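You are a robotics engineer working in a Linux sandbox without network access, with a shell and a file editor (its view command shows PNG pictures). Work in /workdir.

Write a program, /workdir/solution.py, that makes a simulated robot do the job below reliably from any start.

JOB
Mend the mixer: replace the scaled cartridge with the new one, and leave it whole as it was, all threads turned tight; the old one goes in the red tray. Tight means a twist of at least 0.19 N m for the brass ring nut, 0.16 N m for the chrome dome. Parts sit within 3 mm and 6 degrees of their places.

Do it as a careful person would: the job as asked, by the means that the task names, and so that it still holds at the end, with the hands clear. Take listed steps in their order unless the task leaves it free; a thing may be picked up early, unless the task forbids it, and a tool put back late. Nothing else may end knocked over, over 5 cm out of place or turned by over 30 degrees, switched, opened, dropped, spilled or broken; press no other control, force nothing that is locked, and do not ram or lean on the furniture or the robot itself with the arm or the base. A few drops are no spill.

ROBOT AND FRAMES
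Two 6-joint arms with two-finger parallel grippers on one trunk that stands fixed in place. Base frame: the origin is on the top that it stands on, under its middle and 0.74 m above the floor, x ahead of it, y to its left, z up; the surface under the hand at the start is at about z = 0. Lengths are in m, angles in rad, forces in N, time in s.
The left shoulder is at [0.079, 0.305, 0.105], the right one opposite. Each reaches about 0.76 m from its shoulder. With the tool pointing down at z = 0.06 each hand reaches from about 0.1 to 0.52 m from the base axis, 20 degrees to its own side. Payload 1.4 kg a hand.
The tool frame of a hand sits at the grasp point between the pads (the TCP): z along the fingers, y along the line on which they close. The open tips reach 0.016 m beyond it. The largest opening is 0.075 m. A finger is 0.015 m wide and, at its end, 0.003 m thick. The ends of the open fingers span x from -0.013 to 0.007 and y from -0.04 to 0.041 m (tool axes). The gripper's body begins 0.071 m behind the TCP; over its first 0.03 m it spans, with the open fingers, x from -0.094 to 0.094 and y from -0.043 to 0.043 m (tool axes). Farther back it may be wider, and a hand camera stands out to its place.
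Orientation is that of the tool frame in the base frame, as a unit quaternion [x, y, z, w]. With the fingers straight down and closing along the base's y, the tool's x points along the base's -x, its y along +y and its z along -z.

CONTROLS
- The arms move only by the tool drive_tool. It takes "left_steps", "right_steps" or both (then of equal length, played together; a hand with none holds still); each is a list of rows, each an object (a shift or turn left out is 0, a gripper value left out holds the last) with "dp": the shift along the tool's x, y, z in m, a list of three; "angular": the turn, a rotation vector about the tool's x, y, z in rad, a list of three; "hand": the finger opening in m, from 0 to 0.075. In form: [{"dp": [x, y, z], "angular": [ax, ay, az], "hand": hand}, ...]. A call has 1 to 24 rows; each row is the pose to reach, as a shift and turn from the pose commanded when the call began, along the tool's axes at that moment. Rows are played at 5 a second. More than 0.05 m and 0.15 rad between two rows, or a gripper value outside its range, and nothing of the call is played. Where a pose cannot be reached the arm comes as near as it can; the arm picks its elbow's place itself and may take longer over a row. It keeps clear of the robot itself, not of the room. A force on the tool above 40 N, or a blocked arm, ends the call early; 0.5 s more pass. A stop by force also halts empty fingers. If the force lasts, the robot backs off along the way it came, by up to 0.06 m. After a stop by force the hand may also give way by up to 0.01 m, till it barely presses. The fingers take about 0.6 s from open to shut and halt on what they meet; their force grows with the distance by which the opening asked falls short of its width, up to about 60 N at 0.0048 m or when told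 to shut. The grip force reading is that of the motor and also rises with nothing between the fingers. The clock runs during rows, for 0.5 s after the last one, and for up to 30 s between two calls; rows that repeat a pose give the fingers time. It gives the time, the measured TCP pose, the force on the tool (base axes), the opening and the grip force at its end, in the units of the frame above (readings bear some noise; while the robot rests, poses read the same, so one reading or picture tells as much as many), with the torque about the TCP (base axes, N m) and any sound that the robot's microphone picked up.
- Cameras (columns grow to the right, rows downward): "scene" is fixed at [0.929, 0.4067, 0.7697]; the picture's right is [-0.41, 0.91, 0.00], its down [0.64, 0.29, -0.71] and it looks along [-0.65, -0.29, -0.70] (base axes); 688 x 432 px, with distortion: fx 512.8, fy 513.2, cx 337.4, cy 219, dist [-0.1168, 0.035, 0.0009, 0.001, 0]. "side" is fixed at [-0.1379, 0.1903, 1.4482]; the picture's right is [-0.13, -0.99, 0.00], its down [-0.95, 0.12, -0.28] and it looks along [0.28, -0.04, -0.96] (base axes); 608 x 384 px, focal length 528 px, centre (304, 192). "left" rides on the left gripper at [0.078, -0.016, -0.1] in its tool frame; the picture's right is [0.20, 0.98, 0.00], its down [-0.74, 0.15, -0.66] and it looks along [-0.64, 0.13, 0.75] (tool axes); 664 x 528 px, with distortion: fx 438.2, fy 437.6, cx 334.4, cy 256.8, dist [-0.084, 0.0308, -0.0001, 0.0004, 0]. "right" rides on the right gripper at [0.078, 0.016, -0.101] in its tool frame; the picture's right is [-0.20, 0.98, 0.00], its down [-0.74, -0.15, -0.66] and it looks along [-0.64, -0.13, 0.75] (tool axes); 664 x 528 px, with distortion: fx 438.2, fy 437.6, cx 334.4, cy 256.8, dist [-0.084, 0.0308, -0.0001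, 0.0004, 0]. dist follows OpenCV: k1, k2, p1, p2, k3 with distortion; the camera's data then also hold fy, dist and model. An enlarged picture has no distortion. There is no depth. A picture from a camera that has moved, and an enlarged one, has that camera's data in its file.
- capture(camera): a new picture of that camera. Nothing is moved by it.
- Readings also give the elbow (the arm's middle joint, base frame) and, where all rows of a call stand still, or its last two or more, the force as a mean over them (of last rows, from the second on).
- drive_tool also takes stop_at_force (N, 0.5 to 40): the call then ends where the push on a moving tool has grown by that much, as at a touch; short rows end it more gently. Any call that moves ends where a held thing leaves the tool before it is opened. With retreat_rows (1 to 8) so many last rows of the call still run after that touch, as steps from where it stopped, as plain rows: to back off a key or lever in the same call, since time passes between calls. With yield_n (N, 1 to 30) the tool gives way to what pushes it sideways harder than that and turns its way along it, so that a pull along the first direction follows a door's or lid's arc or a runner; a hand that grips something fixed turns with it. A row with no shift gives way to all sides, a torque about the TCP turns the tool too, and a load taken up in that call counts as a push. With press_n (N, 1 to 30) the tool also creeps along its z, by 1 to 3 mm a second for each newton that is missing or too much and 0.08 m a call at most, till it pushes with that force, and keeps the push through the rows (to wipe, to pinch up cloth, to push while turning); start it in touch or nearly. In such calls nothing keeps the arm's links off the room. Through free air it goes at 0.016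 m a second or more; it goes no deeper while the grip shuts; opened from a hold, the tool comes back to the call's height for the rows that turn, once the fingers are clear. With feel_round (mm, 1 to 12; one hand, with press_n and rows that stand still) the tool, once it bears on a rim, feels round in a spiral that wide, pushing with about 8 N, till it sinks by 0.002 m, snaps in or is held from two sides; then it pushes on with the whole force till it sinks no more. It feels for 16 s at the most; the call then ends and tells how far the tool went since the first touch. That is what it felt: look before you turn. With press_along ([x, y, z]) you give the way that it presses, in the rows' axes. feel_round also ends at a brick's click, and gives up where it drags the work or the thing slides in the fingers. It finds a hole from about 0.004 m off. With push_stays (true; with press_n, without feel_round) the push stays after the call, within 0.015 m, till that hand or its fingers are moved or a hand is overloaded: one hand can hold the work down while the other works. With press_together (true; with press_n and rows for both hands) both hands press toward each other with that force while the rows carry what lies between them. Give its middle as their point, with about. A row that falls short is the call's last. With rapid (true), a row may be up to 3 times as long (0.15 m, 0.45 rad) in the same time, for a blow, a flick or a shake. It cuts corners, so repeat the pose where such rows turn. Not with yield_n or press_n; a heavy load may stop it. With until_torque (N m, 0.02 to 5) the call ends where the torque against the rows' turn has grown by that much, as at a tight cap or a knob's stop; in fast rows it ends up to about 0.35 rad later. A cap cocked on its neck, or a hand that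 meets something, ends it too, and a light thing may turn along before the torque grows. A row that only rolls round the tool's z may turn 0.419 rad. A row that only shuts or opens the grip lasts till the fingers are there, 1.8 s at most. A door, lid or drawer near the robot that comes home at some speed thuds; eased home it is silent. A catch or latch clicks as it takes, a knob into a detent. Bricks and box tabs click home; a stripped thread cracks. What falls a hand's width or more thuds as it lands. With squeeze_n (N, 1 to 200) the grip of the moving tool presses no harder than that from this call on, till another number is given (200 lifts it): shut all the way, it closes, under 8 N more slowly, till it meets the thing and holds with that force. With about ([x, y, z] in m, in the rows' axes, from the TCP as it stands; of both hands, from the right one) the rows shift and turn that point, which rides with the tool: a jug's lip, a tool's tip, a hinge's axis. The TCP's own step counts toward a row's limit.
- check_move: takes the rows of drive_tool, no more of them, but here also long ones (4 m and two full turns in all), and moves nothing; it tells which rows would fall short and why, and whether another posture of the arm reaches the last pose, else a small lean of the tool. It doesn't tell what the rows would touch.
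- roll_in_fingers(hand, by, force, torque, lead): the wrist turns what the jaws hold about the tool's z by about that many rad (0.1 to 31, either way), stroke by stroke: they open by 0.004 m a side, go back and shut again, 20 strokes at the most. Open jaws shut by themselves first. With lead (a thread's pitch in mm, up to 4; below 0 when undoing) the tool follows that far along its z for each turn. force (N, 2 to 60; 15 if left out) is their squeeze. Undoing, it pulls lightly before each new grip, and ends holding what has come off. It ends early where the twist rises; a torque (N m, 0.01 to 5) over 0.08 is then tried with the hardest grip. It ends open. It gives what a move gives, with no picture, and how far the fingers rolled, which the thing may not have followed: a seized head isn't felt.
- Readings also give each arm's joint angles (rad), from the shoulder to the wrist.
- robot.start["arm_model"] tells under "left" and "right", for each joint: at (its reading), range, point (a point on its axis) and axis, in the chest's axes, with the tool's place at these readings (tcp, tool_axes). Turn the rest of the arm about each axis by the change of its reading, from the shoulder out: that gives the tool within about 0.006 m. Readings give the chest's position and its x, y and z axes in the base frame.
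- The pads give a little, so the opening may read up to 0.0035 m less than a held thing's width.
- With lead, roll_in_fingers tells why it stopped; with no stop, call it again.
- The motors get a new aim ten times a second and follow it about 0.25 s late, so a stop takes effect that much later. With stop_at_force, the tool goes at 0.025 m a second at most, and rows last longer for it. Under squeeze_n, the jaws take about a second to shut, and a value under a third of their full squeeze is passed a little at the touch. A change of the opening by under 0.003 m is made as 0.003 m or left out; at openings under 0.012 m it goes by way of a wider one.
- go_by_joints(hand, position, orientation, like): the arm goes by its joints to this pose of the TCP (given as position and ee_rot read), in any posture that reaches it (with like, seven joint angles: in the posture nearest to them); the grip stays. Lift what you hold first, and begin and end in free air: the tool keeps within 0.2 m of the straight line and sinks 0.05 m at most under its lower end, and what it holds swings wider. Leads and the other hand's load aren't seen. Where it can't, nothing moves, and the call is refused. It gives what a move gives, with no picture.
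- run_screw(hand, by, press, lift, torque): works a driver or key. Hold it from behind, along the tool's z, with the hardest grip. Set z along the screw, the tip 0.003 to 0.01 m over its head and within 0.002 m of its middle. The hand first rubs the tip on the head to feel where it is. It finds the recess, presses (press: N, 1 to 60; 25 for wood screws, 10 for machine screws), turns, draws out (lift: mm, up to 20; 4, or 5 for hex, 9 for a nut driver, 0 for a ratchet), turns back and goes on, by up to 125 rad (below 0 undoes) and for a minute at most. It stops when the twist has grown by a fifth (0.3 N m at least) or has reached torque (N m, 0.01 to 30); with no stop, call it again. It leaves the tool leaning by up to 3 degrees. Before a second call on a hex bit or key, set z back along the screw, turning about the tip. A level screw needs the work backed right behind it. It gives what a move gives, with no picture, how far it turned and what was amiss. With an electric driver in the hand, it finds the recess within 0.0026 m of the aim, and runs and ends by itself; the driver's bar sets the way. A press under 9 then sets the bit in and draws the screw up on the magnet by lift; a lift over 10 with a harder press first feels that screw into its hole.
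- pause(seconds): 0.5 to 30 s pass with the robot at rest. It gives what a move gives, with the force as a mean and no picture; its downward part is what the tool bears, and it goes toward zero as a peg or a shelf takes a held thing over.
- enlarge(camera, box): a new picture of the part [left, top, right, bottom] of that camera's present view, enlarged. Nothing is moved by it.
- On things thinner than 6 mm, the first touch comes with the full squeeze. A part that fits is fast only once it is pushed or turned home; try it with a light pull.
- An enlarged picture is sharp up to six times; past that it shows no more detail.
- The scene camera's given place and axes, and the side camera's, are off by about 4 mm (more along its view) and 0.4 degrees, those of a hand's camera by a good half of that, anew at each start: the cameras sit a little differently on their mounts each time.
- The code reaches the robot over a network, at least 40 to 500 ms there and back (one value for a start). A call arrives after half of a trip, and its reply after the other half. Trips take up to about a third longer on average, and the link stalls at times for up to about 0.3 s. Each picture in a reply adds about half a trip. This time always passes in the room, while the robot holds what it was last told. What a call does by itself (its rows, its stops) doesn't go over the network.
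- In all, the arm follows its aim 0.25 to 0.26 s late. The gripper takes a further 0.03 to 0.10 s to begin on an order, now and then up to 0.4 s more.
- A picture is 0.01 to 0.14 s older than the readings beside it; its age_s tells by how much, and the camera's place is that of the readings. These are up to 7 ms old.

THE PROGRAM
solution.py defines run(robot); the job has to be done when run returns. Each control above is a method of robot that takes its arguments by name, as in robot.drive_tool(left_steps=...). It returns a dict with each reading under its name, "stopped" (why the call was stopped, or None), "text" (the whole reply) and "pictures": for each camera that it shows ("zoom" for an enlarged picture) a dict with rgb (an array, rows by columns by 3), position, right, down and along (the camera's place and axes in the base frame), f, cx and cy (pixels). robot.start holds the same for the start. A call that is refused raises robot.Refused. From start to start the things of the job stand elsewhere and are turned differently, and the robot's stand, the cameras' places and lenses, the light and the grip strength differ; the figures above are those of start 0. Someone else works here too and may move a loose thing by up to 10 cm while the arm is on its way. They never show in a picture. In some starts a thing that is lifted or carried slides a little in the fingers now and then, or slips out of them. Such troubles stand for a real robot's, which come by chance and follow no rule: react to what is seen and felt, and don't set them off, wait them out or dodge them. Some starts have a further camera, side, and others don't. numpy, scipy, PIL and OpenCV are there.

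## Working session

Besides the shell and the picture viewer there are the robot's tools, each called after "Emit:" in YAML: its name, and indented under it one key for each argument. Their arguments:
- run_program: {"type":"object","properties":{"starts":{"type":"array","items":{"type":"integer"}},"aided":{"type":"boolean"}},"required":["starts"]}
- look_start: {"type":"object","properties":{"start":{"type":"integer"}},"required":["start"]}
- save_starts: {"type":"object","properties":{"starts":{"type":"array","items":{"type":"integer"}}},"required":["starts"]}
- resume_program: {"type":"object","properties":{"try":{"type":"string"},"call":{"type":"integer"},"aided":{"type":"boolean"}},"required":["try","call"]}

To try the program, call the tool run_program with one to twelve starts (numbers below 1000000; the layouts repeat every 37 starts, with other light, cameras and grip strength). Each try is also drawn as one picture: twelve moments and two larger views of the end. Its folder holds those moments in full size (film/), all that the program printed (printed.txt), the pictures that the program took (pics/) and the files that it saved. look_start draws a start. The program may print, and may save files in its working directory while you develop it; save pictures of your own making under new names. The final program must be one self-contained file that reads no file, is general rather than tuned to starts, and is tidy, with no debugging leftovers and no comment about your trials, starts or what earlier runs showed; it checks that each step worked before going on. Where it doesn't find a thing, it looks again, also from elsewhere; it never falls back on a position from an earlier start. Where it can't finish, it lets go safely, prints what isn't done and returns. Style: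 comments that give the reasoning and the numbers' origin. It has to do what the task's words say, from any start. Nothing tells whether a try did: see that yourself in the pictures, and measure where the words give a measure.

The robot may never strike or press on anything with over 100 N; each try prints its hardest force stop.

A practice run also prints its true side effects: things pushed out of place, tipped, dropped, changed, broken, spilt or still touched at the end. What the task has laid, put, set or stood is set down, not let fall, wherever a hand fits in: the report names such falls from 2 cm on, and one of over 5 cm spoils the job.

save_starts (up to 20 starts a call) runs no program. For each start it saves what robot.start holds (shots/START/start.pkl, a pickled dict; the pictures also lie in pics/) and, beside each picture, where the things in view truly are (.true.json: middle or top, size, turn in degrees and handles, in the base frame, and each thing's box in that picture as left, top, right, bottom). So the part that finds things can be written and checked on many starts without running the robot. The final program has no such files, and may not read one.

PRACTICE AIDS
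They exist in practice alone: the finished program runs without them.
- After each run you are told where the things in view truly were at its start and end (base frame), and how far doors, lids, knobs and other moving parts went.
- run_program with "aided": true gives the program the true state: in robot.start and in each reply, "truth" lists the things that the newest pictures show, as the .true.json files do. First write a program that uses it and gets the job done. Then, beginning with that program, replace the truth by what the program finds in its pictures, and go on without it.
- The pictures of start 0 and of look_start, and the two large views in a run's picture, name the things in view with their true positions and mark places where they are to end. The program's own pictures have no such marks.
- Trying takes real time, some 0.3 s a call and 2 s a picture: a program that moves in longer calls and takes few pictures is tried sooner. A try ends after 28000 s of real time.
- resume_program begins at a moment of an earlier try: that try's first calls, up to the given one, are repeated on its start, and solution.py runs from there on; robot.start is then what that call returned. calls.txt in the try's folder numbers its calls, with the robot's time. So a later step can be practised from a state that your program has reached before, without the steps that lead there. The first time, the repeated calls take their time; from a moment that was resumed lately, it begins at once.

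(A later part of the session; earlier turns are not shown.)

```bash
cd /workdir && cat src/p1*.py
```

```text
"""Mend the mixer: swap its scaled cartridge for the new one and put it together again.

The left hand does all the work, guided by its own camera.  The joint readings are some
degrees off, so the arm is first calibrated against the board and the mixer's base plate.
After that each part is measured in a picture right before it is gripped, and once more in
the fingers before it is fitted.  Lengths are in m, angles in rad, unless said otherwise.
"""
import copy
import math
from functools import cached_property, lru_cache

import cv2
import numpy as np
from scipy.spatial import ConvexHull
from scipy.spatial.transform import Rotation

MM = 1e-3
UP = np.array([0.0, 0.0, 1.0])


class GiveUp(Exception):
    """The job cannot go on."""


class Mishap(Exception):
    """A step went wrong, but may be tried again."""


# ---------------------------------------------------------------------------- geometry

def unit(v):
    v = np.asarray(v, float)
    return v / (np.linalg.norm(v, axis=-1, keepdims=True) + 1e-12)


def wrap(angle, period=2 * math.pi):
    return (angle + period / 2) % period - period / 2


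def turn(vector):
    """Rotation matrix of a rotation vector."""
    return cv2.Rodrigues(np.asarray(vector, float))[0]


def rotvec(matrix):
    return Rotation.from_matrix(matrix).as_rotvec()


def heading(yaw):
    return np.array([math.cos(yaw), math.sin(yaw), 0.0])


def gap(a, b):
    """Distance between two points, seen from above."""
    return math.hypot(a[0] - b[0], a[1] - b[1])


class Pose:
    """A rigid placement: position p and rotation matrix R."""

    def __init__(self, p=(0, 0, 0), R=None):
        self.p = np.array(p, float)
        self.R = np.eye(3) if R is None else np.array(R, float)

    def __matmul__(self, other):
        return Pose(self.p + self.R @ other.p, self.R @ other.R)

    def __call__(self, points):
        return np.asarray(points, float) @ self.R.T + self.p

    def inv(self):
        return Pose(-self.R.T @ self.p, self.R.T)

    def shifted(self, by):
        return Pose(self.p + by, self.R)

    def raised(self, by):
        return self.shifted(by * UP)

    def turned(self, vector, about=None):
        """Turned by a rotation vector about a point (its own origin if none is given)."""
        about = self.p if about is None else about
        R = turn(vector)
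        return Pose(about + R @ (self.p - about), R @ self.R)

    def toward(self, other, share):
        return Pose(self.p + share * (other.p - self.p),
                    turn(share * rotvec(other.R @ self.R.T)) @ self.R)

    def offset(self, other):
        """Distance and angle to another pose."""
        return np.linalg.norm(other.p - self.p), np.linalg.norm(rotvec(other.R @ self.R.T))

    @property
    def yaw(self):
        return math.atan2(self.R[1, 0], self.R[0, 0])

    @property
    def tilt(self):
        return math.acos(np.clip(self.R[2, 2], -1, 1))


def standing(p, yaw=0.0):
    return Pose(p, turn(yaw * UP))


def pointing_down(p, yaw, lean=0.0):
    """Tool pose with the fingers down, leaning toward `yaw`, the way its camera then looks."""
    return Pose(p, turn(yaw * UP) @ turn([0, -lean, 0]) @ np.diag([-1.0, 1.0, -1.0]))


def box(x, y, z):
    """Corners of the box with these ranges."""
    return np.array([(a, b, c) for a in x for b in y for c in z], float)


def grid(*ranges):
    """All combinations of the values in these ranges, one a row."""
    return np.stack(np.meshgrid(*ranges, indexing='ij'), -1).reshape(-1, len(ranges))


def lathe(*profile, sides=48):
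    """Points of a body of revolution, from (radius, height) pairs."""
    angles = np.arange(sides) * 2 * math.pi / sides
    return np.array([(r * math.cos(a), r * math.sin(a), z) for r, z in profile for a in angles])


def along_lines(corners, step, closed=False):
    """Points spaced along a chain of straight lines, and their tangents."""
    corners = np.array(corners, float)
    points, tangents = [], []
    for a, b in zip(corners, np.roll(corners, -1, 0) if closed else corners[1:]):
        count = math.ceil(np.linalg.norm(b - a) / step)
        points.append(a + np.outer((np.arange(count) + 0.5) / count, b - a))
        tangents.append(np.tile((b - a) / count, (count, 1)))
    return np.concatenate(points), np.concatenate(tangents)


class Solid:
    """Convex hull of some points, for tests of what hides or touches what."""

    def __init__(self, points):
        self.hull = ConvexHull(points)
        planes = np.unique(np.round(self.hull.equations, 5), axis=0)
        self.normals, self.levels = planes[:, :3], planes[:, 3]

    def edges(self):
        """Each edge's two ends, and the normals of the two faces that meet in it."""
        hull = self.hull
        for face, neighbours in enumerate(hull.neighbors):
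            for k, other in enumerate(neighbours):
                normals = hull.equations[[face, other], :3]
                if other > face and normals[0] @ normals[1] < 0.9999:
                    yield hull.points[np.delete(hull.simplices[face], k)], normals

    def distance(self, points):
        """A lower bound of each point's distance; negative inside."""
        return (points @ self.normals.T + self.levels).max(1)

    def hides(self, eye, points, grown=0.0):
        """Which lines of sight pass through the solid, grown by that much all round."""
        outside = self.normals @ eye + self.levels - grown
        rate = (points - eye) @ self.normals.T
        with np.errstate(divide='ignore', invalid='ignore'):
            crossing = -outside / rate
        enter = np.where(rate < 0, crossing, 0.0).max(1)
        leave = np.where(rate >= 0, crossing, 1.0).min(1)
        return np.maximum(enter, 0.0) < np.minimum(leave, 1.0)


class Shape:
    """A rigid thing made of convex solids, with level rings marked on it.  Given in mm."""

    def __init__(self, *solids, rings=()):
        self.solids = [Solid(np.array(points) * MM) for points in solids]
        self.rings = [np.array(ring) * MM for ring in rings]
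        self.corners = np.concatenate([s.hull.points[s.hull.vertices] for s in self.solids])

    @cached_property
    def edges(self):
        """Short pieces of all edges: middle, vector, and the normals to both sides."""
        lines = [(*along_lines(ends, 1.5 * MM), normals)
                 for solid in self.solids for ends, normals in solid.edges()]
        lines += [(*along_lines(ring, 1.5 * MM, True), np.array([UP, UP])) for ring in self.rings]
        return (np.concatenate([points for points, _, _ in lines]),
                np.concatenate([vectors for _, vectors, _ in lines]),
                np.concatenate([np.tile(normals, (len(points), 1, 1)) for points, _, normals in lines]))

    @cached_property
    def probes(self):
        """Points some 6 mm apart along the edges, for tests of clearance."""
        points = np.r_[self.corners, self.edges[0]]
        return points[np.unique(np.round(points / (6 * MM)), axis=0, return_index=True)[1]]

    def hides(self, eye, points, grown=0.0):
        return np.any([solid.hides(eye, points, grown) for solid in self.solids], 0)

    def distance(self, points, most=0.05):
        """How near the nearest of the points comes, if nearer than `most`."""
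        near = ((points > self.corners.min(0) - most) & (points < self.corners.max(0) + most)).all(1)
        return min(solid.distance(points[near]).min(initial=most) for solid in self.solids)

    def outline(self, eye):
        """The pieces that show as edges from there: silhouettes, sharp creases and rings."""
        points, vectors, normals = self.edges
        facing = np.einsum('nik,nk->ni', normals, eye - points) > 0
        bend = (normals[:, 0] * normals[:, 1]).sum(1)
        shown = (facing[:, 0] != facing[:, 1]) | (facing[:, 0] & ((bend < 0.8) | (bend == 1)))
        shown[shown] = ~self.hides(eye, points[shown], -0.15 * MM)
        return points[shown], vectors[shown]


# ---------------------------------------------------------------------------- the arm

TIP = 16.5 * MM     # how far the finger tips reach past the TCP
OPEN = 0.075

# One finger, in mm and tool axes, y counted outward from its pad.  Traced in the hand
# camera's pictures: the outer front edge, and the pad's tip and slanting back edge.
FINGER_OUTER = np.array([(6.4, 3.4, 13.1), (6.8, 7.7, -12.8), (6.9, 23.2, -50.2)]) * MM
FINGER_INNER = np.array([(6.2, 0.0, 13.8), (-7.1, 0.0, 13.9), (-50.0, 2.2, -36.5)]) * MM


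@lru_cache(maxsize=None)
def hand_shape(opening_mm, with_camera=False):
    """Fingers, their brackets, the gripper's plate and motor, and the camera on its stalk.

    In mm and tool axes, as traced in enlarged side views of the hand.
    """
    waist = [(7, 0, -13), (7, 7.7, -13), (-30, 0, -13), (-30, 7.7, -13)]
    end = waist + box((-7, 6.5), (0, 3.4), (14,)).tolist()
    root = waist + box((-62, 7), (1, 23), (-50,)).tolist()
    bracket = box((-92, 8), (0, 24), (-72, -48))
    solids = [(np.array(piece) + [0, opening_mm / 2, 0]) * [1, side, 1]
              for side in (-1, 1) for piece in (end, root, bracket)]
    solids += [box((-94, 14), (-45, 45), (-84, -66)), box((-92, -12), (-32, 32), (-160, -84))]
    if with_camera:
        solids.append(np.r_[box((-12,), (-3, 3), (-113, -107)), box((74, 98), (-29, -5), (-122, -98))])
    return Shape(*solids)


# The arm's foot is a post on a plate, about its first joint; the controller sees their hull.
FOOT_HULL = Solid(np.r_[box((-36, 36), (-100, 100), (0, 5)), lathe((33, 62), sides=16)] * MM)


class Kinematics:
    """Forward and inverse kinematics of the six moving joints, from the robot's arm model."""

    def __init__(self, start, side):
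        model = start['arm_model'][side]
        chest = Pose(start['chest position'], np.array(start['chest axes']).T)
        self.moving = [i for i, (low, high) in enumerate(model['range']) if high > low]
        self.home = np.array(model['at'])[self.moving]
        self.limits = np.array(model['range'])[self.moving]
        self.points = chest(np.array(model['point'])[self.moving])
        self.axes = unit(np.array(model['axis'])[self.moving] @ chest.R.T)
        self.tool = chest @ Pose(model['tcp'], turn(rotvec(np.array(model['tool_axes']).T)))

    def forward(self, q):
        """Tool pose, and a point and the direction of each joint's axis."""
        R, shift = np.eye(3), np.zeros(3)
        points, axes = np.empty((6, 3)), np.empty((6, 3))
        for i in range(6):
            points[i], axes[i] = R @ self.points[i] + shift, R @ self.axes[i]
            R = R @ turn(self.axes[i] * (q[i] - self.home[i]))
            shift = points[i] - R @ self.points[i]
        return Pose(shift, R) @ self.tool, points, axes

    def inverse(self, goal, seed):
        """Joint angles near the seed that give this pose, limits aside; None if there are none."""
        q = np.array(seed, float)
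        for _ in range(30):
            pose, points, axes = self.forward(q)
            error = np.r_[goal.p - pose.p, rotvec(goal.R @ pose.R.T)]
            if np.abs(error).max() < 1e-5:
                return q
            jacobian = np.r_[np.cross(axes, pose.p - points).T, axes.T]
            step = np.linalg.solve(jacobian.T @ jacobian + 1e-6 * np.eye(6), jacobian.T @ error)
            q += step * min(1.0, 0.5 / np.abs(step).max())
        return None

    def room(self, q):
        """How far each joint is from its nearer limit."""
        return np.minimum(q - self.limits[:, 0], self.limits[:, 1] - q)

    def weight(self, q):
        """Gravity torque on each joint.  Rough link masses (kg) do: the sag per N m is fitted."""
        pose, at, axes = self.forward(q)
        centres = np.array([(at[1] + at[2]) / 2, (at[2] + at[3]) / 2, (at[3] + at[4]) / 2,
                            at[5], pose([-0.045, 0, -0.09])])
        loads = np.outer([1.4, 1.0, 0.5, 0.4, 0.8], -9.81 * UP)
        moments = np.cross(centres[None] - at[:, None], loads[None])
        return (np.einsum('jk,jlk->jl', axes, moments) * np.triu(np.ones((6, 5)), -1)).sum(1)


class Arm:
    """One arm, moved in true poses: each is turned into readings through the error model.

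    The model (`errors`) holds each joint's offset, sag per N m and play, a shift and turn of
    the hand on the wrist, the height and tilt of the arm's foot, and a stretch of the space.
    """
    OFFSET, SAG, PLAY = slice(0, 6), slice(6, 12), slice(12, 18)
    HAND_SHIFT, HAND_TURN, FOOT, STRETCH = slice(18, 21), slice(21, 24), slice(24, 27), slice(27, 36)
    PITCH = 3           # the wrist joint that limits how high the hand can point straight down
    SPARE = 0.08        # kept from each joint's limit: the controller keeps 0.035, friction takes 0.03
    ROW = 0.04, 0.13    # longest row used, a little under the 0.05 m and 0.15 rad allowed

    def __init__(self, robot, side):
        self.robot, self.side = robot, side
        self.kin = Kinematics(robot.start, side)
        self.errors = np.zeros(36)
        self.given_mount = self.kin.tool.inv() @ camera_pose(robot.start['pictures'][side])
        self.mount, self.white = self.given_mount, np.ones(3)
        self.heard = ''
        self.take(robot.start)
        self.aim = self.read        # the pose that the next rows count from

    def locate(self, read, angles):
        q = self.kin.inverse(read, angles)
        self.read, self.q = read, angles if q is None else q

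    def take(self, reply):
        side = self.side
        axes = Rotation.from_quat(reply[side + '_ee_rot']).as_matrix()
        self.locate(Pose(reply[side + '_position'], axes),
                    np.array(reply[side + '_joint angles'])[self.kin.moving])
        self.width = reply[side + '_width']
        self.force = np.array(reply.get(side + '_mean force', reply[side + '_ft_force']))
        self.torque = np.array(reply[side + '_wrist_torque'])
        self.stopped = reply.get('stopped') or ('out of reach' in reply.get('text', '') and 'out of reach')
        self.heard += str(reply.get('heard') or '')

    def frames(self):
        """The foot's and the hand's errors as poses, and the stretch as a matrix."""
        height, roll, pitch = self.errors[self.FOOT]
        return (Pose(height * UP, turn([roll, pitch, 0])),
                Pose(self.errors[self.HAND_SHIFT], turn(self.errors[self.HAND_TURN])),
                np.eye(3) + self.errors[self.STRETCH].reshape(3, 3))

    def loads(self, q):
        """What offset, sag and play are multiplied by; a tenth of a N m takes up the play."""
        weight = self.kin.weight(q)
        return np.array([np.ones(6), weight, np.tanh(weight / 0.1)])

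    def bend(self, q):
        return (self.errors[:18].reshape(3, 6) * self.loads(q)).sum(0)

    def pose_at(self, q):
        foot, hand, stretch = self.frames()
        pose = foot @ self.kin.forward(q + self.bend(q))[0] @ hand
        return Pose(self.kin.tool.p + stretch @ (pose.p - self.kin.tool.p), pose.R)

    def twists(self, q):
        """How the hand moves with each of the errors: (shift at the origin, turn), one a row."""
< truncated 59 characters >(q))
        joints = np.c_[np.cross(points, axes), axes]
        return np.r_[(self.loads(q)[:, :, None] * joints).reshape(18, 6),
                     np.c_[tool.R.T, np.zeros((3, 3))],
                     np.c_[np.cross(tool.p, tool.R.T), tool.R.T],
                     np.eye(6)[2:5],
                     np.kron(np.eye(6)[:3], (tool.p - self.kin.tool.p)[:, None])]

    @property
    def pose(self):
        """Where the tool truly is."""
        return self.pose_at(self.q)

    @property
    def goal(self):
        """Where the tool is told to be; it differs from `pose` while the hand presses."""
        return self.pose_at(self.kin.inverse(self.aim, self.q))

    def joints_for(self, pose, seed=None):
        """Readings at which the tool truly has this pose, limits aside."""
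        foot, hand, stretch = self.frames()
        pose = Pose(self.kin.tool.p + np.linalg.solve(stretch, pose.p - self.kin.tool.p), pose.R)
        bent = self.kin.inverse(foot.inv() @ pose @ hand.inv(),
                                self.kin.home if seed is None else seed)
        if bent is None:
            return None
        return bent - self.bend(bent - self.bend(bent - self.errors[self.OFFSET]))

    def room(self, pose):
        """How far the joints stay from their limits at this pose; below 0 it is out of reach."""
        q = self.joints_for(pose)
        return -1.0 if q is None else self.kin.room(q).min()

    def clearance(self, q, tool, hand):
        """How far the hand keeps from the arm's own foot, shoulder and upper arm (70 mm thick).

        The calibration leaves the foot's place open, but the TCP reads within a few mm of it.
        """
        read, at, _ = self.kin.forward(q)
        points = Pose(read.p, tool.R)(hand.probes)
        rods = np.r_[np.linspace(at[0], at[1], 4), np.linspace(at[1], at[2], 14)]
        return min(np.linalg.norm(points[:, None] - rods, axis=2).min() - 35 * MM,
                   FOOT_HULL.distance(points - at[0] * [1, 1, 0]).min() + 5 * MM)

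    def allows(self, *poses):
        """Whether the controller would take the tool from where it is through these poses."""
        rows = [self.row(self.kin.forward(self.joints_for(pose))[0]) for pose in poses]
        return 'fall short' not in self.robot.check_move(**{self.side + '_steps': rows})['text']

    def bearing(self, point):
        """Direction from the shoulder to a point."""
        away = point - self.kin.points[0]
        return math.atan2(away[1], away[0])

    def leaned(self, pose):
        """The pose, leaned outward about the TCP just as far as the wrist needs."""
        across = np.cross(heading(self.bearing(pose.p)), UP)
        q = None
        for _ in range(12):
            q = self.joints_for(pose, q)
            short = 0.1 if q is None else self.SPARE - self.kin.room(q)[self.PITCH]
            if short < 0.002:
                break
            pose = pose.turned(across * min(0.6 * short, 0.15))
        return pose

    def row(self, read):
        """The row that takes the tool to a pose, given as it would read."""
        step = self.aim.inv() @ read
        return {'dp': step.p.tolist(), 'angular': rotvec(step.R).tolist()}

    def play(self, joints, **options):
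        """Drive through these readings, one row each; False if the robot stopped on the way."""
        if any(q is None or self.kin.room(q).min() < -0.005 for q in joints):
            raise Mishap('a move is out of reach')
        poses = [self.kin.forward(q)[0] for q in joints]
        for first in range(0, len(poses), 24):
            rows = [self.row(pose) for pose in poses[first:first + 24]]
            self.take(self.robot.drive_tool(**{self.side + '_steps': rows}, **options))
            self.aim = self.read if self.stopped else poses[first:first + 24][-1]
            if self.stopped:
                return False
        return True

    def follow(self, path, pace=ROW, rest=1, **options):
        """Drive along path(0..1), a curve of true poses, in rows no longer than `pace`."""
        probes = [path(share) for share in np.linspace(0, 1, 9)]
        longest = np.max([a.offset(b) for a, b in zip(probes, probes[1:])], axis=0)
        count = max(1, math.ceil(8 * (longest / pace).max() - 0.01))
        joints = [self.q]
        for i in range(count):
            joints.append(self.joints_for(path((i + 1) / count), joints[-1]))
        return self.play(joints[1:] + joints[-1:] * rest, **options)

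    def push(self, goal, step=2 * MM, rest=2, **options):
        """A slow straight move that may end in contact; the soft joints then do the pressing."""
        start = self.goal
        return self.follow(lambda share: start.toward(goal, share), (step, 0.03), rest, **options)

    def press(self, goal, give, stage=3 * MM):
        """Push toward a goal in stages, till the tool lags by `give`; returns how far it is short.

        The force reading holds too much friction to stop on, but the lag tells: 1 mm is 3 N.
        """
        start, self.heard = self.goal, ''
        way, count = unit(goal.p - start.p), max(1, math.ceil(start.offset(goal)[0] / stage))
        for i in range(count):
            went = self.push(start.toward(goal, (i + 1) / count), rest=1)
            if not went or (self.goal.p - self.pose.p) @ way > give or 'snap' in self.heard:
                break
        return (goal.p - self.pose.p) @ way

    def ease(self):
        """Stop pushing or pulling, so that the hand stays put when the fingers open."""
        self.push(self.pose, rest=1)

    def arrived(self, unhindered):
        """After a move through free air, count on from the measured pose, so errors don't add."""
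        if not unhindered:
            raise Mishap(f'a move ended early: {self.stopped}')
        self.aim = self.read

    def move(self, goal, step=0.03, **options):
        """A straight move through free air, leaning where the wrist needs it."""
        start, goal = self.goal, self.leaned(goal)
        self.arrived(self.follow(lambda share: self.leaned(start.toward(goal, share)),
                                 (step, 0.1), **options))

    def settle(self, goal, within=0.6 * MM):
        """Move to a pose and make up for the joints' friction, which leaves the tool short."""
        goal = self.leaned(goal)
        for _ in range(4):
            self.move(goal, step=0.01)
            distance, angle = self.pose.offset(goal)
            if distance < within and angle < 0.012:
                break

    def swing(self, q):
        """Go to a posture by the joints, the fingers lifted so as not to dip on the way."""
        start = self.kin.inverse(self.aim, self.q)
        floor = min(self.pose.p[2], self.pose_at(q).p[2], 0.23) - 2 * MM
        for lift in np.arange(0, 1, 0.1):
            def path(share):
                bow = np.eye(6)[self.PITCH] * lift * math.sin(math.pi * share)
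                return self.pose_at(start + share * (q - start) - bow)
            if all(path(share).p[2] > floor for share in np.linspace(0, 1, 13)):
                break
        self.arrived(self.follow(path, (0.035, 0.12), rest=2))

    def fingers(self, width, squeeze=200):
        """Open or shut the fingers where the hand is; returns the opening reached."""
        rows = [{'hand': float(width)}] * 4
        self.take(self.robot.drive_tool(**{self.side + '_steps': rows}, squeeze_n=squeeze))
        if self.stopped:
            self.aim = self.read
        return self.width

    def look(self, at=None, radius=0.0):
        """A picture from the hand camera: all of it, or enlarged round a ball at that place."""
        if at is None:
            picture = self.robot.capture(camera=self.side)['pictures'][self.side]
        else:
            reply = self.robot.enlarge(camera=self.side, box=self.window(at, radius))
            picture = reply['pictures']['zoom']
        # The arm may have crept on since its last reading; the picture's own pose tells.
        self.locate(camera_pose(picture) @ self.given_mount.inv(), self.q)
        return View(picture, self)

    def window(self, at, radius):
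        lens = self.robot.start['pictures'][self.side]
        size = np.array(lens['rgb'].shape[1::-1])
        x, y, depth = (self.pose @ self.mount).inv()(at)
        depth = max(depth, 0.05)
        half = np.clip(lens['f'] * radius / depth / size[1], 0.1, 0.5) * size
        middle = np.array([lens['cx'], lens['cy']]) + lens['f'] * np.array([x, y]) / depth
        middle = np.clip(middle, half, size - half)
        return [int(round(v)) for v in np.r_[middle - half, middle + half]]


# ---------------------------------------------------------------------------- pictures

def camera_pose(picture):
    axes = np.array([picture['right'], picture['down'], picture['along']]).T
    return Pose(picture['position'], turn(rotvec(axes)))


class View:
    """A picture from the hand camera, with the state of the arm that took it."""

    def __init__(self, picture, arm):
        self.rgb = np.asarray(picture['rgb'])
        self.size = np.array(self.rgb.shape[1::-1])
        self.focal = np.array([picture['f'], picture.get('fy', picture['f'])], float)
        self.centre = np.array([picture['cx'], picture['cy']], float)
        self.distortion = np.array(picture.get('dist', np.zeros(5)), float)
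        self.arm, self.q, self.width = arm, arm.q, arm.width
        self.tool, self.slack = arm.pose, np.zeros(6)
        self.hand = hand_shape(round(arm.width / MM))

    @property
    def camera(self):
        return self.tool @ self.arm.mount

    def smooth(self, sigma=0.8):
        return cv2.GaussianBlur((self.rgb / self.arm.white).astype(np.float32), (0, 0), sigma)

    @cached_property
    def off_green(self):
        """Zero on the board, lit or shaded (red 0.8, blue 0.98 of green); higher elsewhere."""
        return self.smooth() @ np.float32([1.25, -2.0, 1.02])

    @cached_property
    def tones(self):
        """The picture on a scale on which shaded edges count nearly as much as lit ones."""
        return np.log(self.smooth() + 25)

    @cached_property
    def grain(self):
        """At each pixel the edge's direction, as cosine and sine of twice its angle.

        The length is near 1 on any clear edge, so strong edges don't outvote faint ones.
        """
        gx, gy = (cv2.Sobel(self.tones, -1, dx, 1 - dx, scale=1 / 8) for dx in (1, 0))
        xx, yy, xy = (gx * gx).sum(2), (gy * gy).sum(2), (gx * gy).sum(2)
        return np.dstack([xx - yy, 2 * xy]) / (xx + yy + np.float32(0.04 ** 2))[..., None]

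    @cached_property
    def colours(self):
        """Masks by hue.  As log(G/R), log(B/G) the board measures 0.23, -0.02, the table 0, 0,
        the plate 0.08, 0.08, the tray -0.8, -0.1, a cartridge 0.7, 0.5 and brass -0.2, -0.5."""
        red, green, blue = np.log(self.smooth(1.5) + 4).transpose(2, 0, 1)
        a, b = green - red, blue - green
        masks = {'green': (a - b > 0.13) & (a > 0.11) & (a < 0.38) & (b < 0.1) & (b > -0.18),
                 'red': (a < -0.4) & (b > 0.5 * a),
                 'blue': (a > 0.25) & (b > 0.22),
                 'brass': (a < -0.03) & (a > -0.5) & (b < -0.25)}
        return {name: cv2.medianBlur(mask.astype(np.uint8), 5) for name, mask in masks.items()}

    def project(self, points):
        local = self.camera.inv()(points)
        flat = local[..., :2] / np.maximum(local[..., 2:], 1e-3)
        x, y = flat[..., 0], flat[..., 1]
        k1, k2, p1, p2 = self.distortion[:4]
        r2 = np.minimum(x * x + y * y, 2.0)
        radial = 1 + k1 * r2 + k2 * r2 * r2
        bent = np.stack([x * radial + 2 * p1 * x * y + p2 * (r2 + 2 * x * x),
                         y * radial + 2 * p2 * x * y + p1 * (r2 + 2 * y * y)], -1)
        return self.centre + self.focal * bent

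    def rays(self, pixels):
        matrix = np.diag([*self.focal, 1.0])
        matrix[:2, 2] = self.centre
        flat = cv2.undistortPoints(np.asarray(pixels, float).reshape(-1, 1, 2), matrix,
                                   self.distortion).reshape(-1, 2)
        return np.c_[flat, np.ones(len(flat))] @ self.camera.R.T

    def on_level(self, pixels, z):
        rays, eye = self.rays(pixels), self.camera.p
        return eye + rays * ((z - eye[2]) / np.minimum(rays[:, 2], -0.05))[:, None]

    def sample(self, image, pixels):
        """Interpolated values of an image at any array of pixels."""
        flat = pixels.reshape(-1, 2).astype(np.float32)
        padded = np.r_[flat, np.zeros((512 - len(flat) % 512, 2), np.float32)]
        values = cv2.remap(image, padded.reshape(-1, 512, 2), None, cv2.INTER_LINEAR,
                           borderMode=cv2.BORDER_REPLICATE)
        return values.reshape(-1, *image.shape[2:])[:len(flat)].reshape(
            pixels.shape[:-1] + image.shape[2:])

    def framed(self, pixels, margin=3):
        return ((pixels > margin) & (pixels < self.size - 1 - margin)).all(-1)

    def sees(self, points, margin=3, clear=1.5 * MM):
        """Which points are in the picture, and not behind the hand itself."""
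        seen = self.framed(self.project(points), margin) & (self.camera.inv()(points)[:, 2] > 0.03)
        return seen & ~self.hand.hides(self.arm.mount.p, self.tool.inv()(points), clear)

    def across(self, points, tangents):
        """Pixels of edge points, and the edges' unit normals in the picture."""
        pixels = self.project(points)
        along = unit(self.project(points + 0.2 * MM * unit(tangents)) - pixels)
        return pixels, np.stack([along[..., 1], -along[..., 0]], -1)

    def slopes(self, points, normals):
        """How far each pixel moves along its normal, per m that its point moves."""
        moved = self.project(points[:, None] + 0.1 * MM * np.eye(3))
        return np.einsum('nik,nk->ni', moved - self.project(points)[:, None], normals) / (0.1 * MM)

    def profiles(self, image, pixels, normals, reach, breadth=2):
        """The image's rise per pixel across each edge, at steps of half a pixel."""
        steps = np.arange(-reach - 1, reach + 1.01, 0.5)
        along = np.stack([-normals[:, 1], normals[:, 0]], -1)
        grid = (pixels[:, None, None] + steps[:, None, None] * normals[:, None, None]
                + np.arange(-breadth, breadth + 1)[:, None] * along[:, None, None])
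        values = self.sample(image, grid).mean(2)
        return steps[1:-1], values[:, 2:] - values[:, :-2]


def best_peaks(steps, rises, merit):
    """For each profile the peak of highest merit: its place, to a part of a pixel, and height."""
    peaks = (rises[:, 1:-1] >= rises[:, 2:]) & (rises[:, 1:-1] >= rises[:, :-2])
    index = np.argmax(peaks * merit[:, 1:-1], 1) + 1
    rows = np.arange(len(index))
    before, top, after = (rises[rows, index + i] for i in (-1, 0, 1))
    between = (steps[1] - steps[0]) / 2 * np.clip((before - after) / np.minimum(before - 2 * top + after, -1e-6), -1, 1)
    return steps[index] + between, top * peaks[rows, index - 1]
```

```bash
cd /workdir && cat src/p2*.py src/p3*.py src/p4*.py
```

```text
# ---------------------------------------------------------------------------- where to look from

def postures(arm, toward, count, seed):
    """Random postures (as joint readings) with the hand over the table in a given direction."""
    rng = np.random.default_rng(seed)
    kin = arm.kin
    middle = np.array([kin.home[0] + arm.bearing(kin.tool.p) - toward, 0.0, 1.7, 1.25, math.pi / 2, 0.0])
    spread = np.array([0.7, 0.7, 0.6, 0.25, 0.7, 1.95])
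    return [q for q in middle + spread * rng.uniform(-1, 1, (count, 6)) if kin.room(q).min() > arm.SPARE]


def foresee(arm, joints, points, allowed, margin=25):
    """The postures whose tool pose is allowed, and which of the points each would show."""
    view = View(arm.robot.start['pictures'][arm.side], arm)
    kept, shown = [], []
    for q in joints:
        view.tool = arm.pose_at(q)
        if allowed(view.tool):
            steep = unit(view.camera.p - points)[:, 2] > 0.55
            kept.append(q)
            shown.append(view.sees(points, margin, 3 * MM) & steep)
    return np.array(kept).reshape(-1, 6), np.array(shown).reshape(-1, len(points))


def covering(joints, shown, count):
    """A few postures that between them show as many of the points as they can."""
    worth, chosen = np.ones(shown.shape[1]), []
    for _ in range(min(count, len(joints))):
        best = np.argmax(shown @ worth)
        chosen.append(joints[best])
        worth[shown[best]] *= 0.2
    return chosen


def spread_out(joints, count):
    """Postures as unlike each other as possible; the roll counts less, for it varies most."""
    scaled = joints * [1, 1, 1, 2, 1, 0.4]
    apart, chosen = np.linalg.norm(scaled - scaled.mean(0), axis=1), []
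    for _ in range(min(count, len(joints))):
        best = np.argmax(apart)
        distance = np.linalg.norm(scaled - scaled[best], axis=1)
        apart = np.minimum(apart, distance) if chosen else distance
        chosen.append(joints[best])
    return chosen


def tour(start, joints):
    """The postures in an order that makes for short moves."""
    left, order = list(joints), []
    while left:
        start = left.pop(int(np.argmin([np.linalg.norm(q - start) for q in left])))
        order.append(start)
    return order


# ---------------------------------------------------------------------------- calibration

def robust_weights(residuals, scale):
    """Cauchy weights: a residual of several times the scale hardly counts."""
    return 1 / (1 + (residuals / scale) ** 2) / scale ** 2


def fit_mount(arm, views):
    """Find where the camera truly sits on the hand, from the outline of the open fingers.

    The fingers stay put in all pictures while the background changes, so the mean picture
    shows them dark on an even ground.
    """
    view = copy.copy(views[0])
    view.tool, arm.mount = Pose(), arm.given_mount
    light = np.mean([np.log(v.smooth().mean(2) + 10) for v in views], 0)
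    points, tangents = [], []
    for side in (-1, 1):
        for line, sense in ((FINGER_OUTER, 1), (FINGER_INNER, -1)):
            p, t = along_lines((line + [0, view.width / 2, 0]) * [1, side, 1], 2.5 * MM)
            points.append(p)
            tangents.append(t * side * sense)
    points, tangents = np.concatenate(points), np.concatenate(tangents)
    normals = view.across(points, tangents)[1]
    steps = np.arange(-8, 8.1) * MM
    shifts = grid(steps, steps, 1.5 * steps[::2]) @ arm.mount.R.T
    pixels = view.project(points + shifts[:, None])
    contrast = view.sample(light, pixels + 3 * normals) - view.sample(light, pixels - 3 * normals)
    shift = shifts[np.argmax(np.minimum(contrast, 0.4).mean(1))]
    for reach in (5, 3, 2, 2):
        pixels, normals = view.across(points + shift, tangents)
        steps, rises = view.profiles(light, pixels, normals, reach)
        offsets, heights = best_peaks(steps, rises, rises)
        slopes = view.slopes(points + shift, normals)
        weighted = slopes.T * robust_weights(offsets, reach / 3) * (heights > 0.02)
        shift = shift + np.linalg.solve(weighted @ slopes + np.eye(3), weighted @ offsets)
    if np.median(np.abs(offsets)) > 1:
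        raise GiveUp('the fingers are not seen clearly enough to calibrate the camera')
    arm.mount = arm.given_mount.shifted(-shift)
    # The fingers are a neutral grey, which tells the colour of the light.
    faces = view.project(grid([6.5 * MM], [-1, 1], np.arange(-45, -20) * MM)
                         * [1, view.width / 2 + 5 * MM, 1] + shift)
    grey = np.sum([v.sample(v.rgb, faces).mean(0) for v in views], 0)
    arm.white = grey / grey.mean()


class Plan:
    """The table seen from above, as a map of cells, from some pictures."""
    CELL = 4 * MM

    def __init__(self, views, middle, reach, level):
        steps = np.arange(-reach, reach, self.CELL)
        self.cells = grid(middle[0] + steps, middle[1] + steps, [level])
        self.views, self.shape = views, (len(steps), len(steps))
        self.seen = np.array([view.sees(self.cells) for view in views])

    def share(self, colour):
        """In what share of the pictures that show a cell it has this colour."""
        hits = [view.sample(view.colours[colour], view.project(self.cells)) for view in self.views]
        return (hits * self.seen).sum(0) / np.maximum(self.seen.sum(0), 1)

    def rectangle(self, evidence, size):
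        """Pose of the rectangle that covers the most evidence, and that sum over its area."""
        evidence = (evidence * self.seen.any(0)).reshape(self.shape).astype(np.float32)
        half = math.ceil(math.hypot(*size) / 2 / self.CELL)
        steps = np.arange(-half, half + 1) * self.CELL
        best = None, -1.0
        for yaw in np.radians(np.arange(0, 180, 2)):
            inset = np.array(size) / 2 - np.abs(grid(steps, steps) @ turn(yaw * UP)[:2, :2])
            kernel = np.clip(inset.min(1) / self.CELL + 0.5, 0, 1).reshape(len(steps), -1)
            sums = cv2.filter2D(evidence, -1, kernel / kernel.sum(), borderType=cv2.BORDER_CONSTANT)
            if sums.max() > best[1]:
                best = standing(self.cells[sums.argmax()] * [1, 1, 0], yaw), sums.max()
        return best


class Landmark:
    """A flat rectangle of known size and height whose edges the arm is calibrated against."""

    def __init__(self, size, level, green_inside, pose):
        self.size, self.level, self.green_inside, self.pose = size, level, green_inside, pose
        corners = np.array([(1, 1, 0), (-1, 1, 0), (-1, -1, 0), (1, -1, 0)]) * [*size, 0] / 2
        self.points, tangents = along_lines(corners + level * UP, sum(size) / 90, closed=True)
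        self.tangents = -tangents

    def covers(self, points, margin=0.0):
        return (np.abs(self.pose.inv()(points)[:, :2]) < np.array(self.size) / 2 + margin).all(1)

    def edges(self, view, reach, others):
        """Outline points, their normals in the picture, and how far off the edge is found."""
        points = self.pose(self.points)
        shown = view.sees(points, -reach if reach > 15 else reach + 3, 0 if reach > 15 else 3 * MM)
        for other in others:
            shown &= ~other.hides(view.camera.p, points, 2 * MM)
        pixels, normals = view.across(points[shown], self.tangents[shown] @ self.pose.R.T)
        if reach > 15:
            # Far from the fit, the board's edge is where the last green ends, going outward.
            steps, rises = view.profiles(-view.colours['green'].astype(np.float32), pixels, normals, reach, 1)
            offsets, heights = best_peaks(steps, rises, (rises > 0.3) * (steps + reach + 1))
            found = heights > 0.3
            found &= view.sees(view.on_level(pixels + (offsets + 4)[:, None] * normals, self.level), 5, 3 * MM)
        else:
            steps, rises = view.profiles(view.off_green, pixels, normals, reach, 3)
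            if self.green_inside:
                # The wooden rim gives a second rise farther out: take the first clear one.
                merit = (rises > 0.45 * rises.max(1, keepdims=True)) * (reach + 1 - steps)
            else:
                rises = -rises
                merit = rises
            offsets, heights = best_peaks(steps, rises, merit)
            found = heights > 2.0
        return points[shown][found], normals[found], offsets[found], shown.sum()


# What each of the arm's errors is expected to be at most, as a standard deviation.
ERROR_SPREAD = np.r_[np.radians([0.01, 3, 3, 3, 3, 3]), np.radians([0.001, 0.1, 0.3, 0.4, 0.8, 0.3]),
                     [0.003] * 6, [2 * MM] * 3, np.radians([0.3] * 3),
                     4 * MM, np.radians([0.5, 1.2]), [0.007] * 9]
SLACK = np.radians([0.08] * 6)


def calibrate(arm, views, landmarks, reaches, others=()):
    """Fit the arm's errors and the landmarks' places so that all pictures agree (Gauss-Newton).

    Each picture also gets a little slack of its own in each joint, for what the model lacks.
    """
    own = len(arm.errors)
    first_view = own + 3 * len(landmarks)
    spread = np.r_[ERROR_SPREAD, np.ones(first_view - own), np.tile(SLACK, len(views))]
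    for reach in reaches:
        rows, misses, tried = [], [], 0
        for i, view in enumerate(views):
            twists = arm.twists(view.q + view.slack)
            for k, landmark in enumerate(landmarks):
                points, normals, offsets, count = landmark.edges(view, reach, others)
                slopes = view.slopes(points, normals)
                row = np.zeros((len(points), len(spread)))
                row[:, :own] = -np.c_[slopes, np.cross(points, slopes)] @ twists.T
                row[:, own + 3 * k:][:, :3] = np.c_[slopes[:, :2], np.cross(points - landmark.pose.p, slopes)[:, 2]]
                row[:, first_view + 6 * i:][:, :6] = row[:, :6]
                rows.append(row)
                misses.append(offsets)
                tried += count
        rows, misses = np.concatenate(rows), np.concatenate(misses)
        now = np.concatenate([arm.errors, np.zeros(first_view - own), *[v.slack for v in views]])
        step = np.zeros(len(spread))
        for scale in np.geomspace(reach / 2, max(reach / 12, 0.7), 6):
            # Neighbouring points share their errors, so each counts for a fraction only.
            weighted = rows.T * robust_weights(misses - rows @ step, scale) / 4
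            step = np.linalg.solve(weighted @ rows + np.diag(spread ** -2), weighted @ misses - now / spread ** 2)
        arm.errors = arm.errors + step[:own]
        for landmark, (x, y, yaw) in zip(landmarks, step[own:first_view].reshape(-1, 3)):
            landmark.pose = landmark.pose.turned(yaw * UP).shifted([x, y, 0])
        for view, slack in zip(views, step[first_view:].reshape(-1, 6)):
            view.slack = view.slack + slack
            view.tool = arm.pose_at(view.q + view.slack)
    return np.sum(np.abs(misses - rows @ step) < 1.0) / max(tried, 1)


BOARD_SIZE, BOARD_TOP = (0.5978, 0.2578), 10 * MM
PLATE_SIZE, PLATE_TOP = (0.16, 0.12), 22.7 * MM


# ---------------------------------------------------------------------------- the parts

# Outlines in mm as measured in the hand camera's pictures.  Each part's origin is at the bottom
# of its axis; the spout and the lever's handle point along +x, the cartridge's rib along +y.
CARTRIDGE_BODY = [lathe((16.3, 0), (17.5, 1.2), (17.5, 35.5)), lathe((12, 35.5), (12, 54.5), (10.8, 57))]
STEM = box((-4.5, 4.5), (-4.5, 4.5), (57, 73))
HANDLE = np.concatenate([np.r_[box((x,), (-10.3, 10.3), (under, top - 1.5)), box((x,), (-9.2, 9.2), (top,))]
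                         for x, under, top in ((15, 14, 24.2), (93.5, 28, 31.5))])
SOLIDS = {
    'mixer': [box((-80, 80), (-60, 60), (10, 22.7)), lathe((27.4, 22.7), (27.4, 27.8)),
              lathe((23, 27.8), (23, 118)),
              np.r_[box((15,), (-14.4, 14.4), (42, 67.6)), box((114.4,), (-14.4, 14.4), (75, 86.6))]],
    'cartridge': [*CARTRIDGE_BODY, STEM],
    'nut': [lathe((19.5, 0), (19.5, 6)), lathe((18, 6), (18, 18))],
    'dome': [lathe((23, 0), (23, 12.5), (13.8, 16.5))],
    'lever': [lathe((21, 0), (22.4, 2), (22.5, 20), (21.2, 22.2), (16.4, 24.5), (5, 26.4)), HANDLE],
}
RINGS = {'mixer': [lathe((20, 118))], 'cartridge': [], 'nut': [lathe((12.5, 18))],
         'dome': [lathe((13.8, 16.5))],
         'lever': [lathe((2, 26.5), sides=16) + [0, y, 0] for y in (-3.2, 3.2)]}
# Height of each part's bottom above the table when it is home in the mixer.
SEATS = {'mixer': 0.0, 'cartridge': 76.5, 'nut': 112.0, 'dome': 118.0, 'lever': 136.0}
TRAY_SIZE, TRAY_FLOOR, TRAY_RIM = (0.13, 0.10), 14 * MM, 35 * MM

ROUND_CARTRIDGE = Shape(*CARTRIDGE_BODY, lathe((5.3, 57), (5.3, 73), sides=24))
TRAY = Shape(*[box((s * 62, s * 65), (-50, 50), (10, 35)) for s in (-1, 1)],
             *[box((-65, 65), (s * 47, s * 50), (10, 35)) for s in (-1, 1)])
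TRAY_HULL = Solid(TRAY.corners)


@lru_cache(maxsize=None)
def assembly(*kinds):
    """The shape of some parts as they sit together; the first of them gives the origin."""
    def placed(table):
        return [points + (SEATS[kind] - SEATS[kinds[0]]) * UP for kind in kinds for points in table[kind]]
    return Shape(*placed(SOLIDS), rings=placed(RINGS))


class Thing:
    """A shape at a place."""

    def __init__(self, name, shape, pose=None):
        self.name, self.shape, self.pose = name, shape, pose

    def hides(self, eye, points, grown=0.0):
        local = self.pose.inv()
        return self.shape.hides(local(eye), local(points), grown)

    def distance(self, other):
        """Clearance to another thing, or 0.05 m if it is at least that."""
        relative = self.pose.inv() @ other.pose
        return min(self.shape.distance(relative(other.shape.probes)),
                   other.shape.distance(relative.inv()(self.shape.probes)))

    @property
    def heights(self):
        z = self.pose(self.shape.corners)[:, 2]
        return z.min(), z.max()


# ---------------------------------------------------------------------------- measuring parts

def expected_edges(view, shape, pose, others, spacing):
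    """Points about `spacing` pixels apart on the edges that the shape would show there."""
    eye = view.camera.p
    points, vectors = shape.outline(pose.inv()(eye))
    points, vectors = pose(points), vectors @ pose.R.T
    lengths = np.linalg.norm(view.project(points + vectors / 2) - view.project(points - vectors / 2), axis=1)
    reached = np.cumsum(lengths * view.framed(view.project(points)))
    marks = np.arange(spacing / 2, reached.max(initial=0), spacing)
    piece = np.searchsorted(reached, marks)
    vectors = vectors[piece]
    points = points[piece] + vectors * (0.5 - (reached[piece] - marks) / lengths[piece])[:, None]
    shown = view.sees(points, 5, 0.5 * MM)
    for other in others:
        shown &= ~other.hides(eye, points, -0.3 * MM)
    return points[shown], vectors[shown]


def agreement(view, field, points, tangents, shifts):
    """For each shift of the points: how many lie on edges that run their way (less those across)."""
    normals = view.across(points, tangents)[1]
    way = np.c_[normals[:, 0] ** 2 - normals[:, 1] ** 2, 2 * normals[:, 0] * normals[:, 1]]
    pixels = view.project(points + shifts[:, None])
    return ((view.sample(field, pixels) * way).sum(2) * view.framed(pixels)).sum(1)


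def scan(views, shape, poses, shifts, step, others=()):
    """Try every pose with every shift; for each pose its score and best shift, best first."""
    scores, counts = np.zeros((len(poses), len(shifts))), np.zeros(len(poses))
    for view in views:
        per_m = view.focal[0] / np.linalg.norm(poses[0].p - view.camera.p)
        field = cv2.GaussianBlur(view.grain, (0, 0), max(0.4 * step * per_m, 0.5))
        for i, pose in enumerate(poses):
            points, tangents = expected_edges(view, shape, pose, others, 3 * MM * per_m)
            scores[i] += agreement(view, field, points, tangents, shifts)
            counts[i] += len(points)
    scores /= counts[:, None] + 10
    return sorted(((row.max(), pose.shifted(shifts[row.argmax()])) for row, pose in zip(scores, poses)),
                  key=lambda entry: -entry[0])


def level_shifts(reach, step):
    steps = np.arange(-round(reach / step), round(reach / step) + 1) * step
    return grid(steps, steps, [0.0])


def level_freedom(shift, rise, yaw):
    """The ways in which a resting thing's pose is unsure, as `refine` takes them."""
    return np.diag([shift, shift, rise, 0.003, 0.003, yaw])


def refine(views, shape, pose, freedom, others=(), reaches=(2.5 * MM, 1.5 * MM, 0.8 * MM, 0.8 * MM)):
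    """Pull a pose onto the nearest edges in the pictures (Gauss-Newton, robustly weighted).

    Each row of `freedom` is one way in which it may move: a shift and turn of one standard
    deviation.  Returns the pose, and the share of its edges that the pictures bear out.
    """
    moved = np.zeros(len(freedom))
    for reach in reaches:
        rows, misses, scales, tried = [], [], [], 0
        for view in views:
            per_m = view.focal[0] / np.linalg.norm(pose.p - view.camera.p)
            points, tangents = expected_edges(view, shape, pose, others, max(3, 0.8 * MM * per_m))
            pixels, normals = view.across(points, tangents)
            span = max(2, round(reach * per_m))
            steps, rises = view.profiles(view.tones, pixels, normals, span)
            rises = np.linalg.norm(rises, axis=2)
            offsets, heights = best_peaks(steps, rises, np.sqrt(rises) * np.exp(-(steps / span) ** 2))
            found = heights > 0.025
            slopes = view.slopes(points, normals)
            rows.append(np.c_[slopes, np.cross(points - pose.p, slopes)][found] @ freedom.T)
            misses.append(offsets[found])
            scales.append(np.full(found.sum(), max(0.6, span / 5)))
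            tried += len(points)
        rows, misses, scales = map(np.concatenate, (rows, misses, scales))
        step = np.zeros(len(freedom))
        for widen in (3, 2, 1, 1):
            weighted = rows.T * robust_weights(misses - rows @ step, widen * scales) / 4
            step = np.linalg.solve(weighted @ rows + np.eye(len(step)), weighted @ misses - moved)
        twist, moved = step @ freedom, moved + step
        pose = pose.turned(twist[3:]).shifted(twist[:3])
    return pose, np.sum(np.abs(misses - rows @ step) < 1.5 * scales) / (tried + 20)
```

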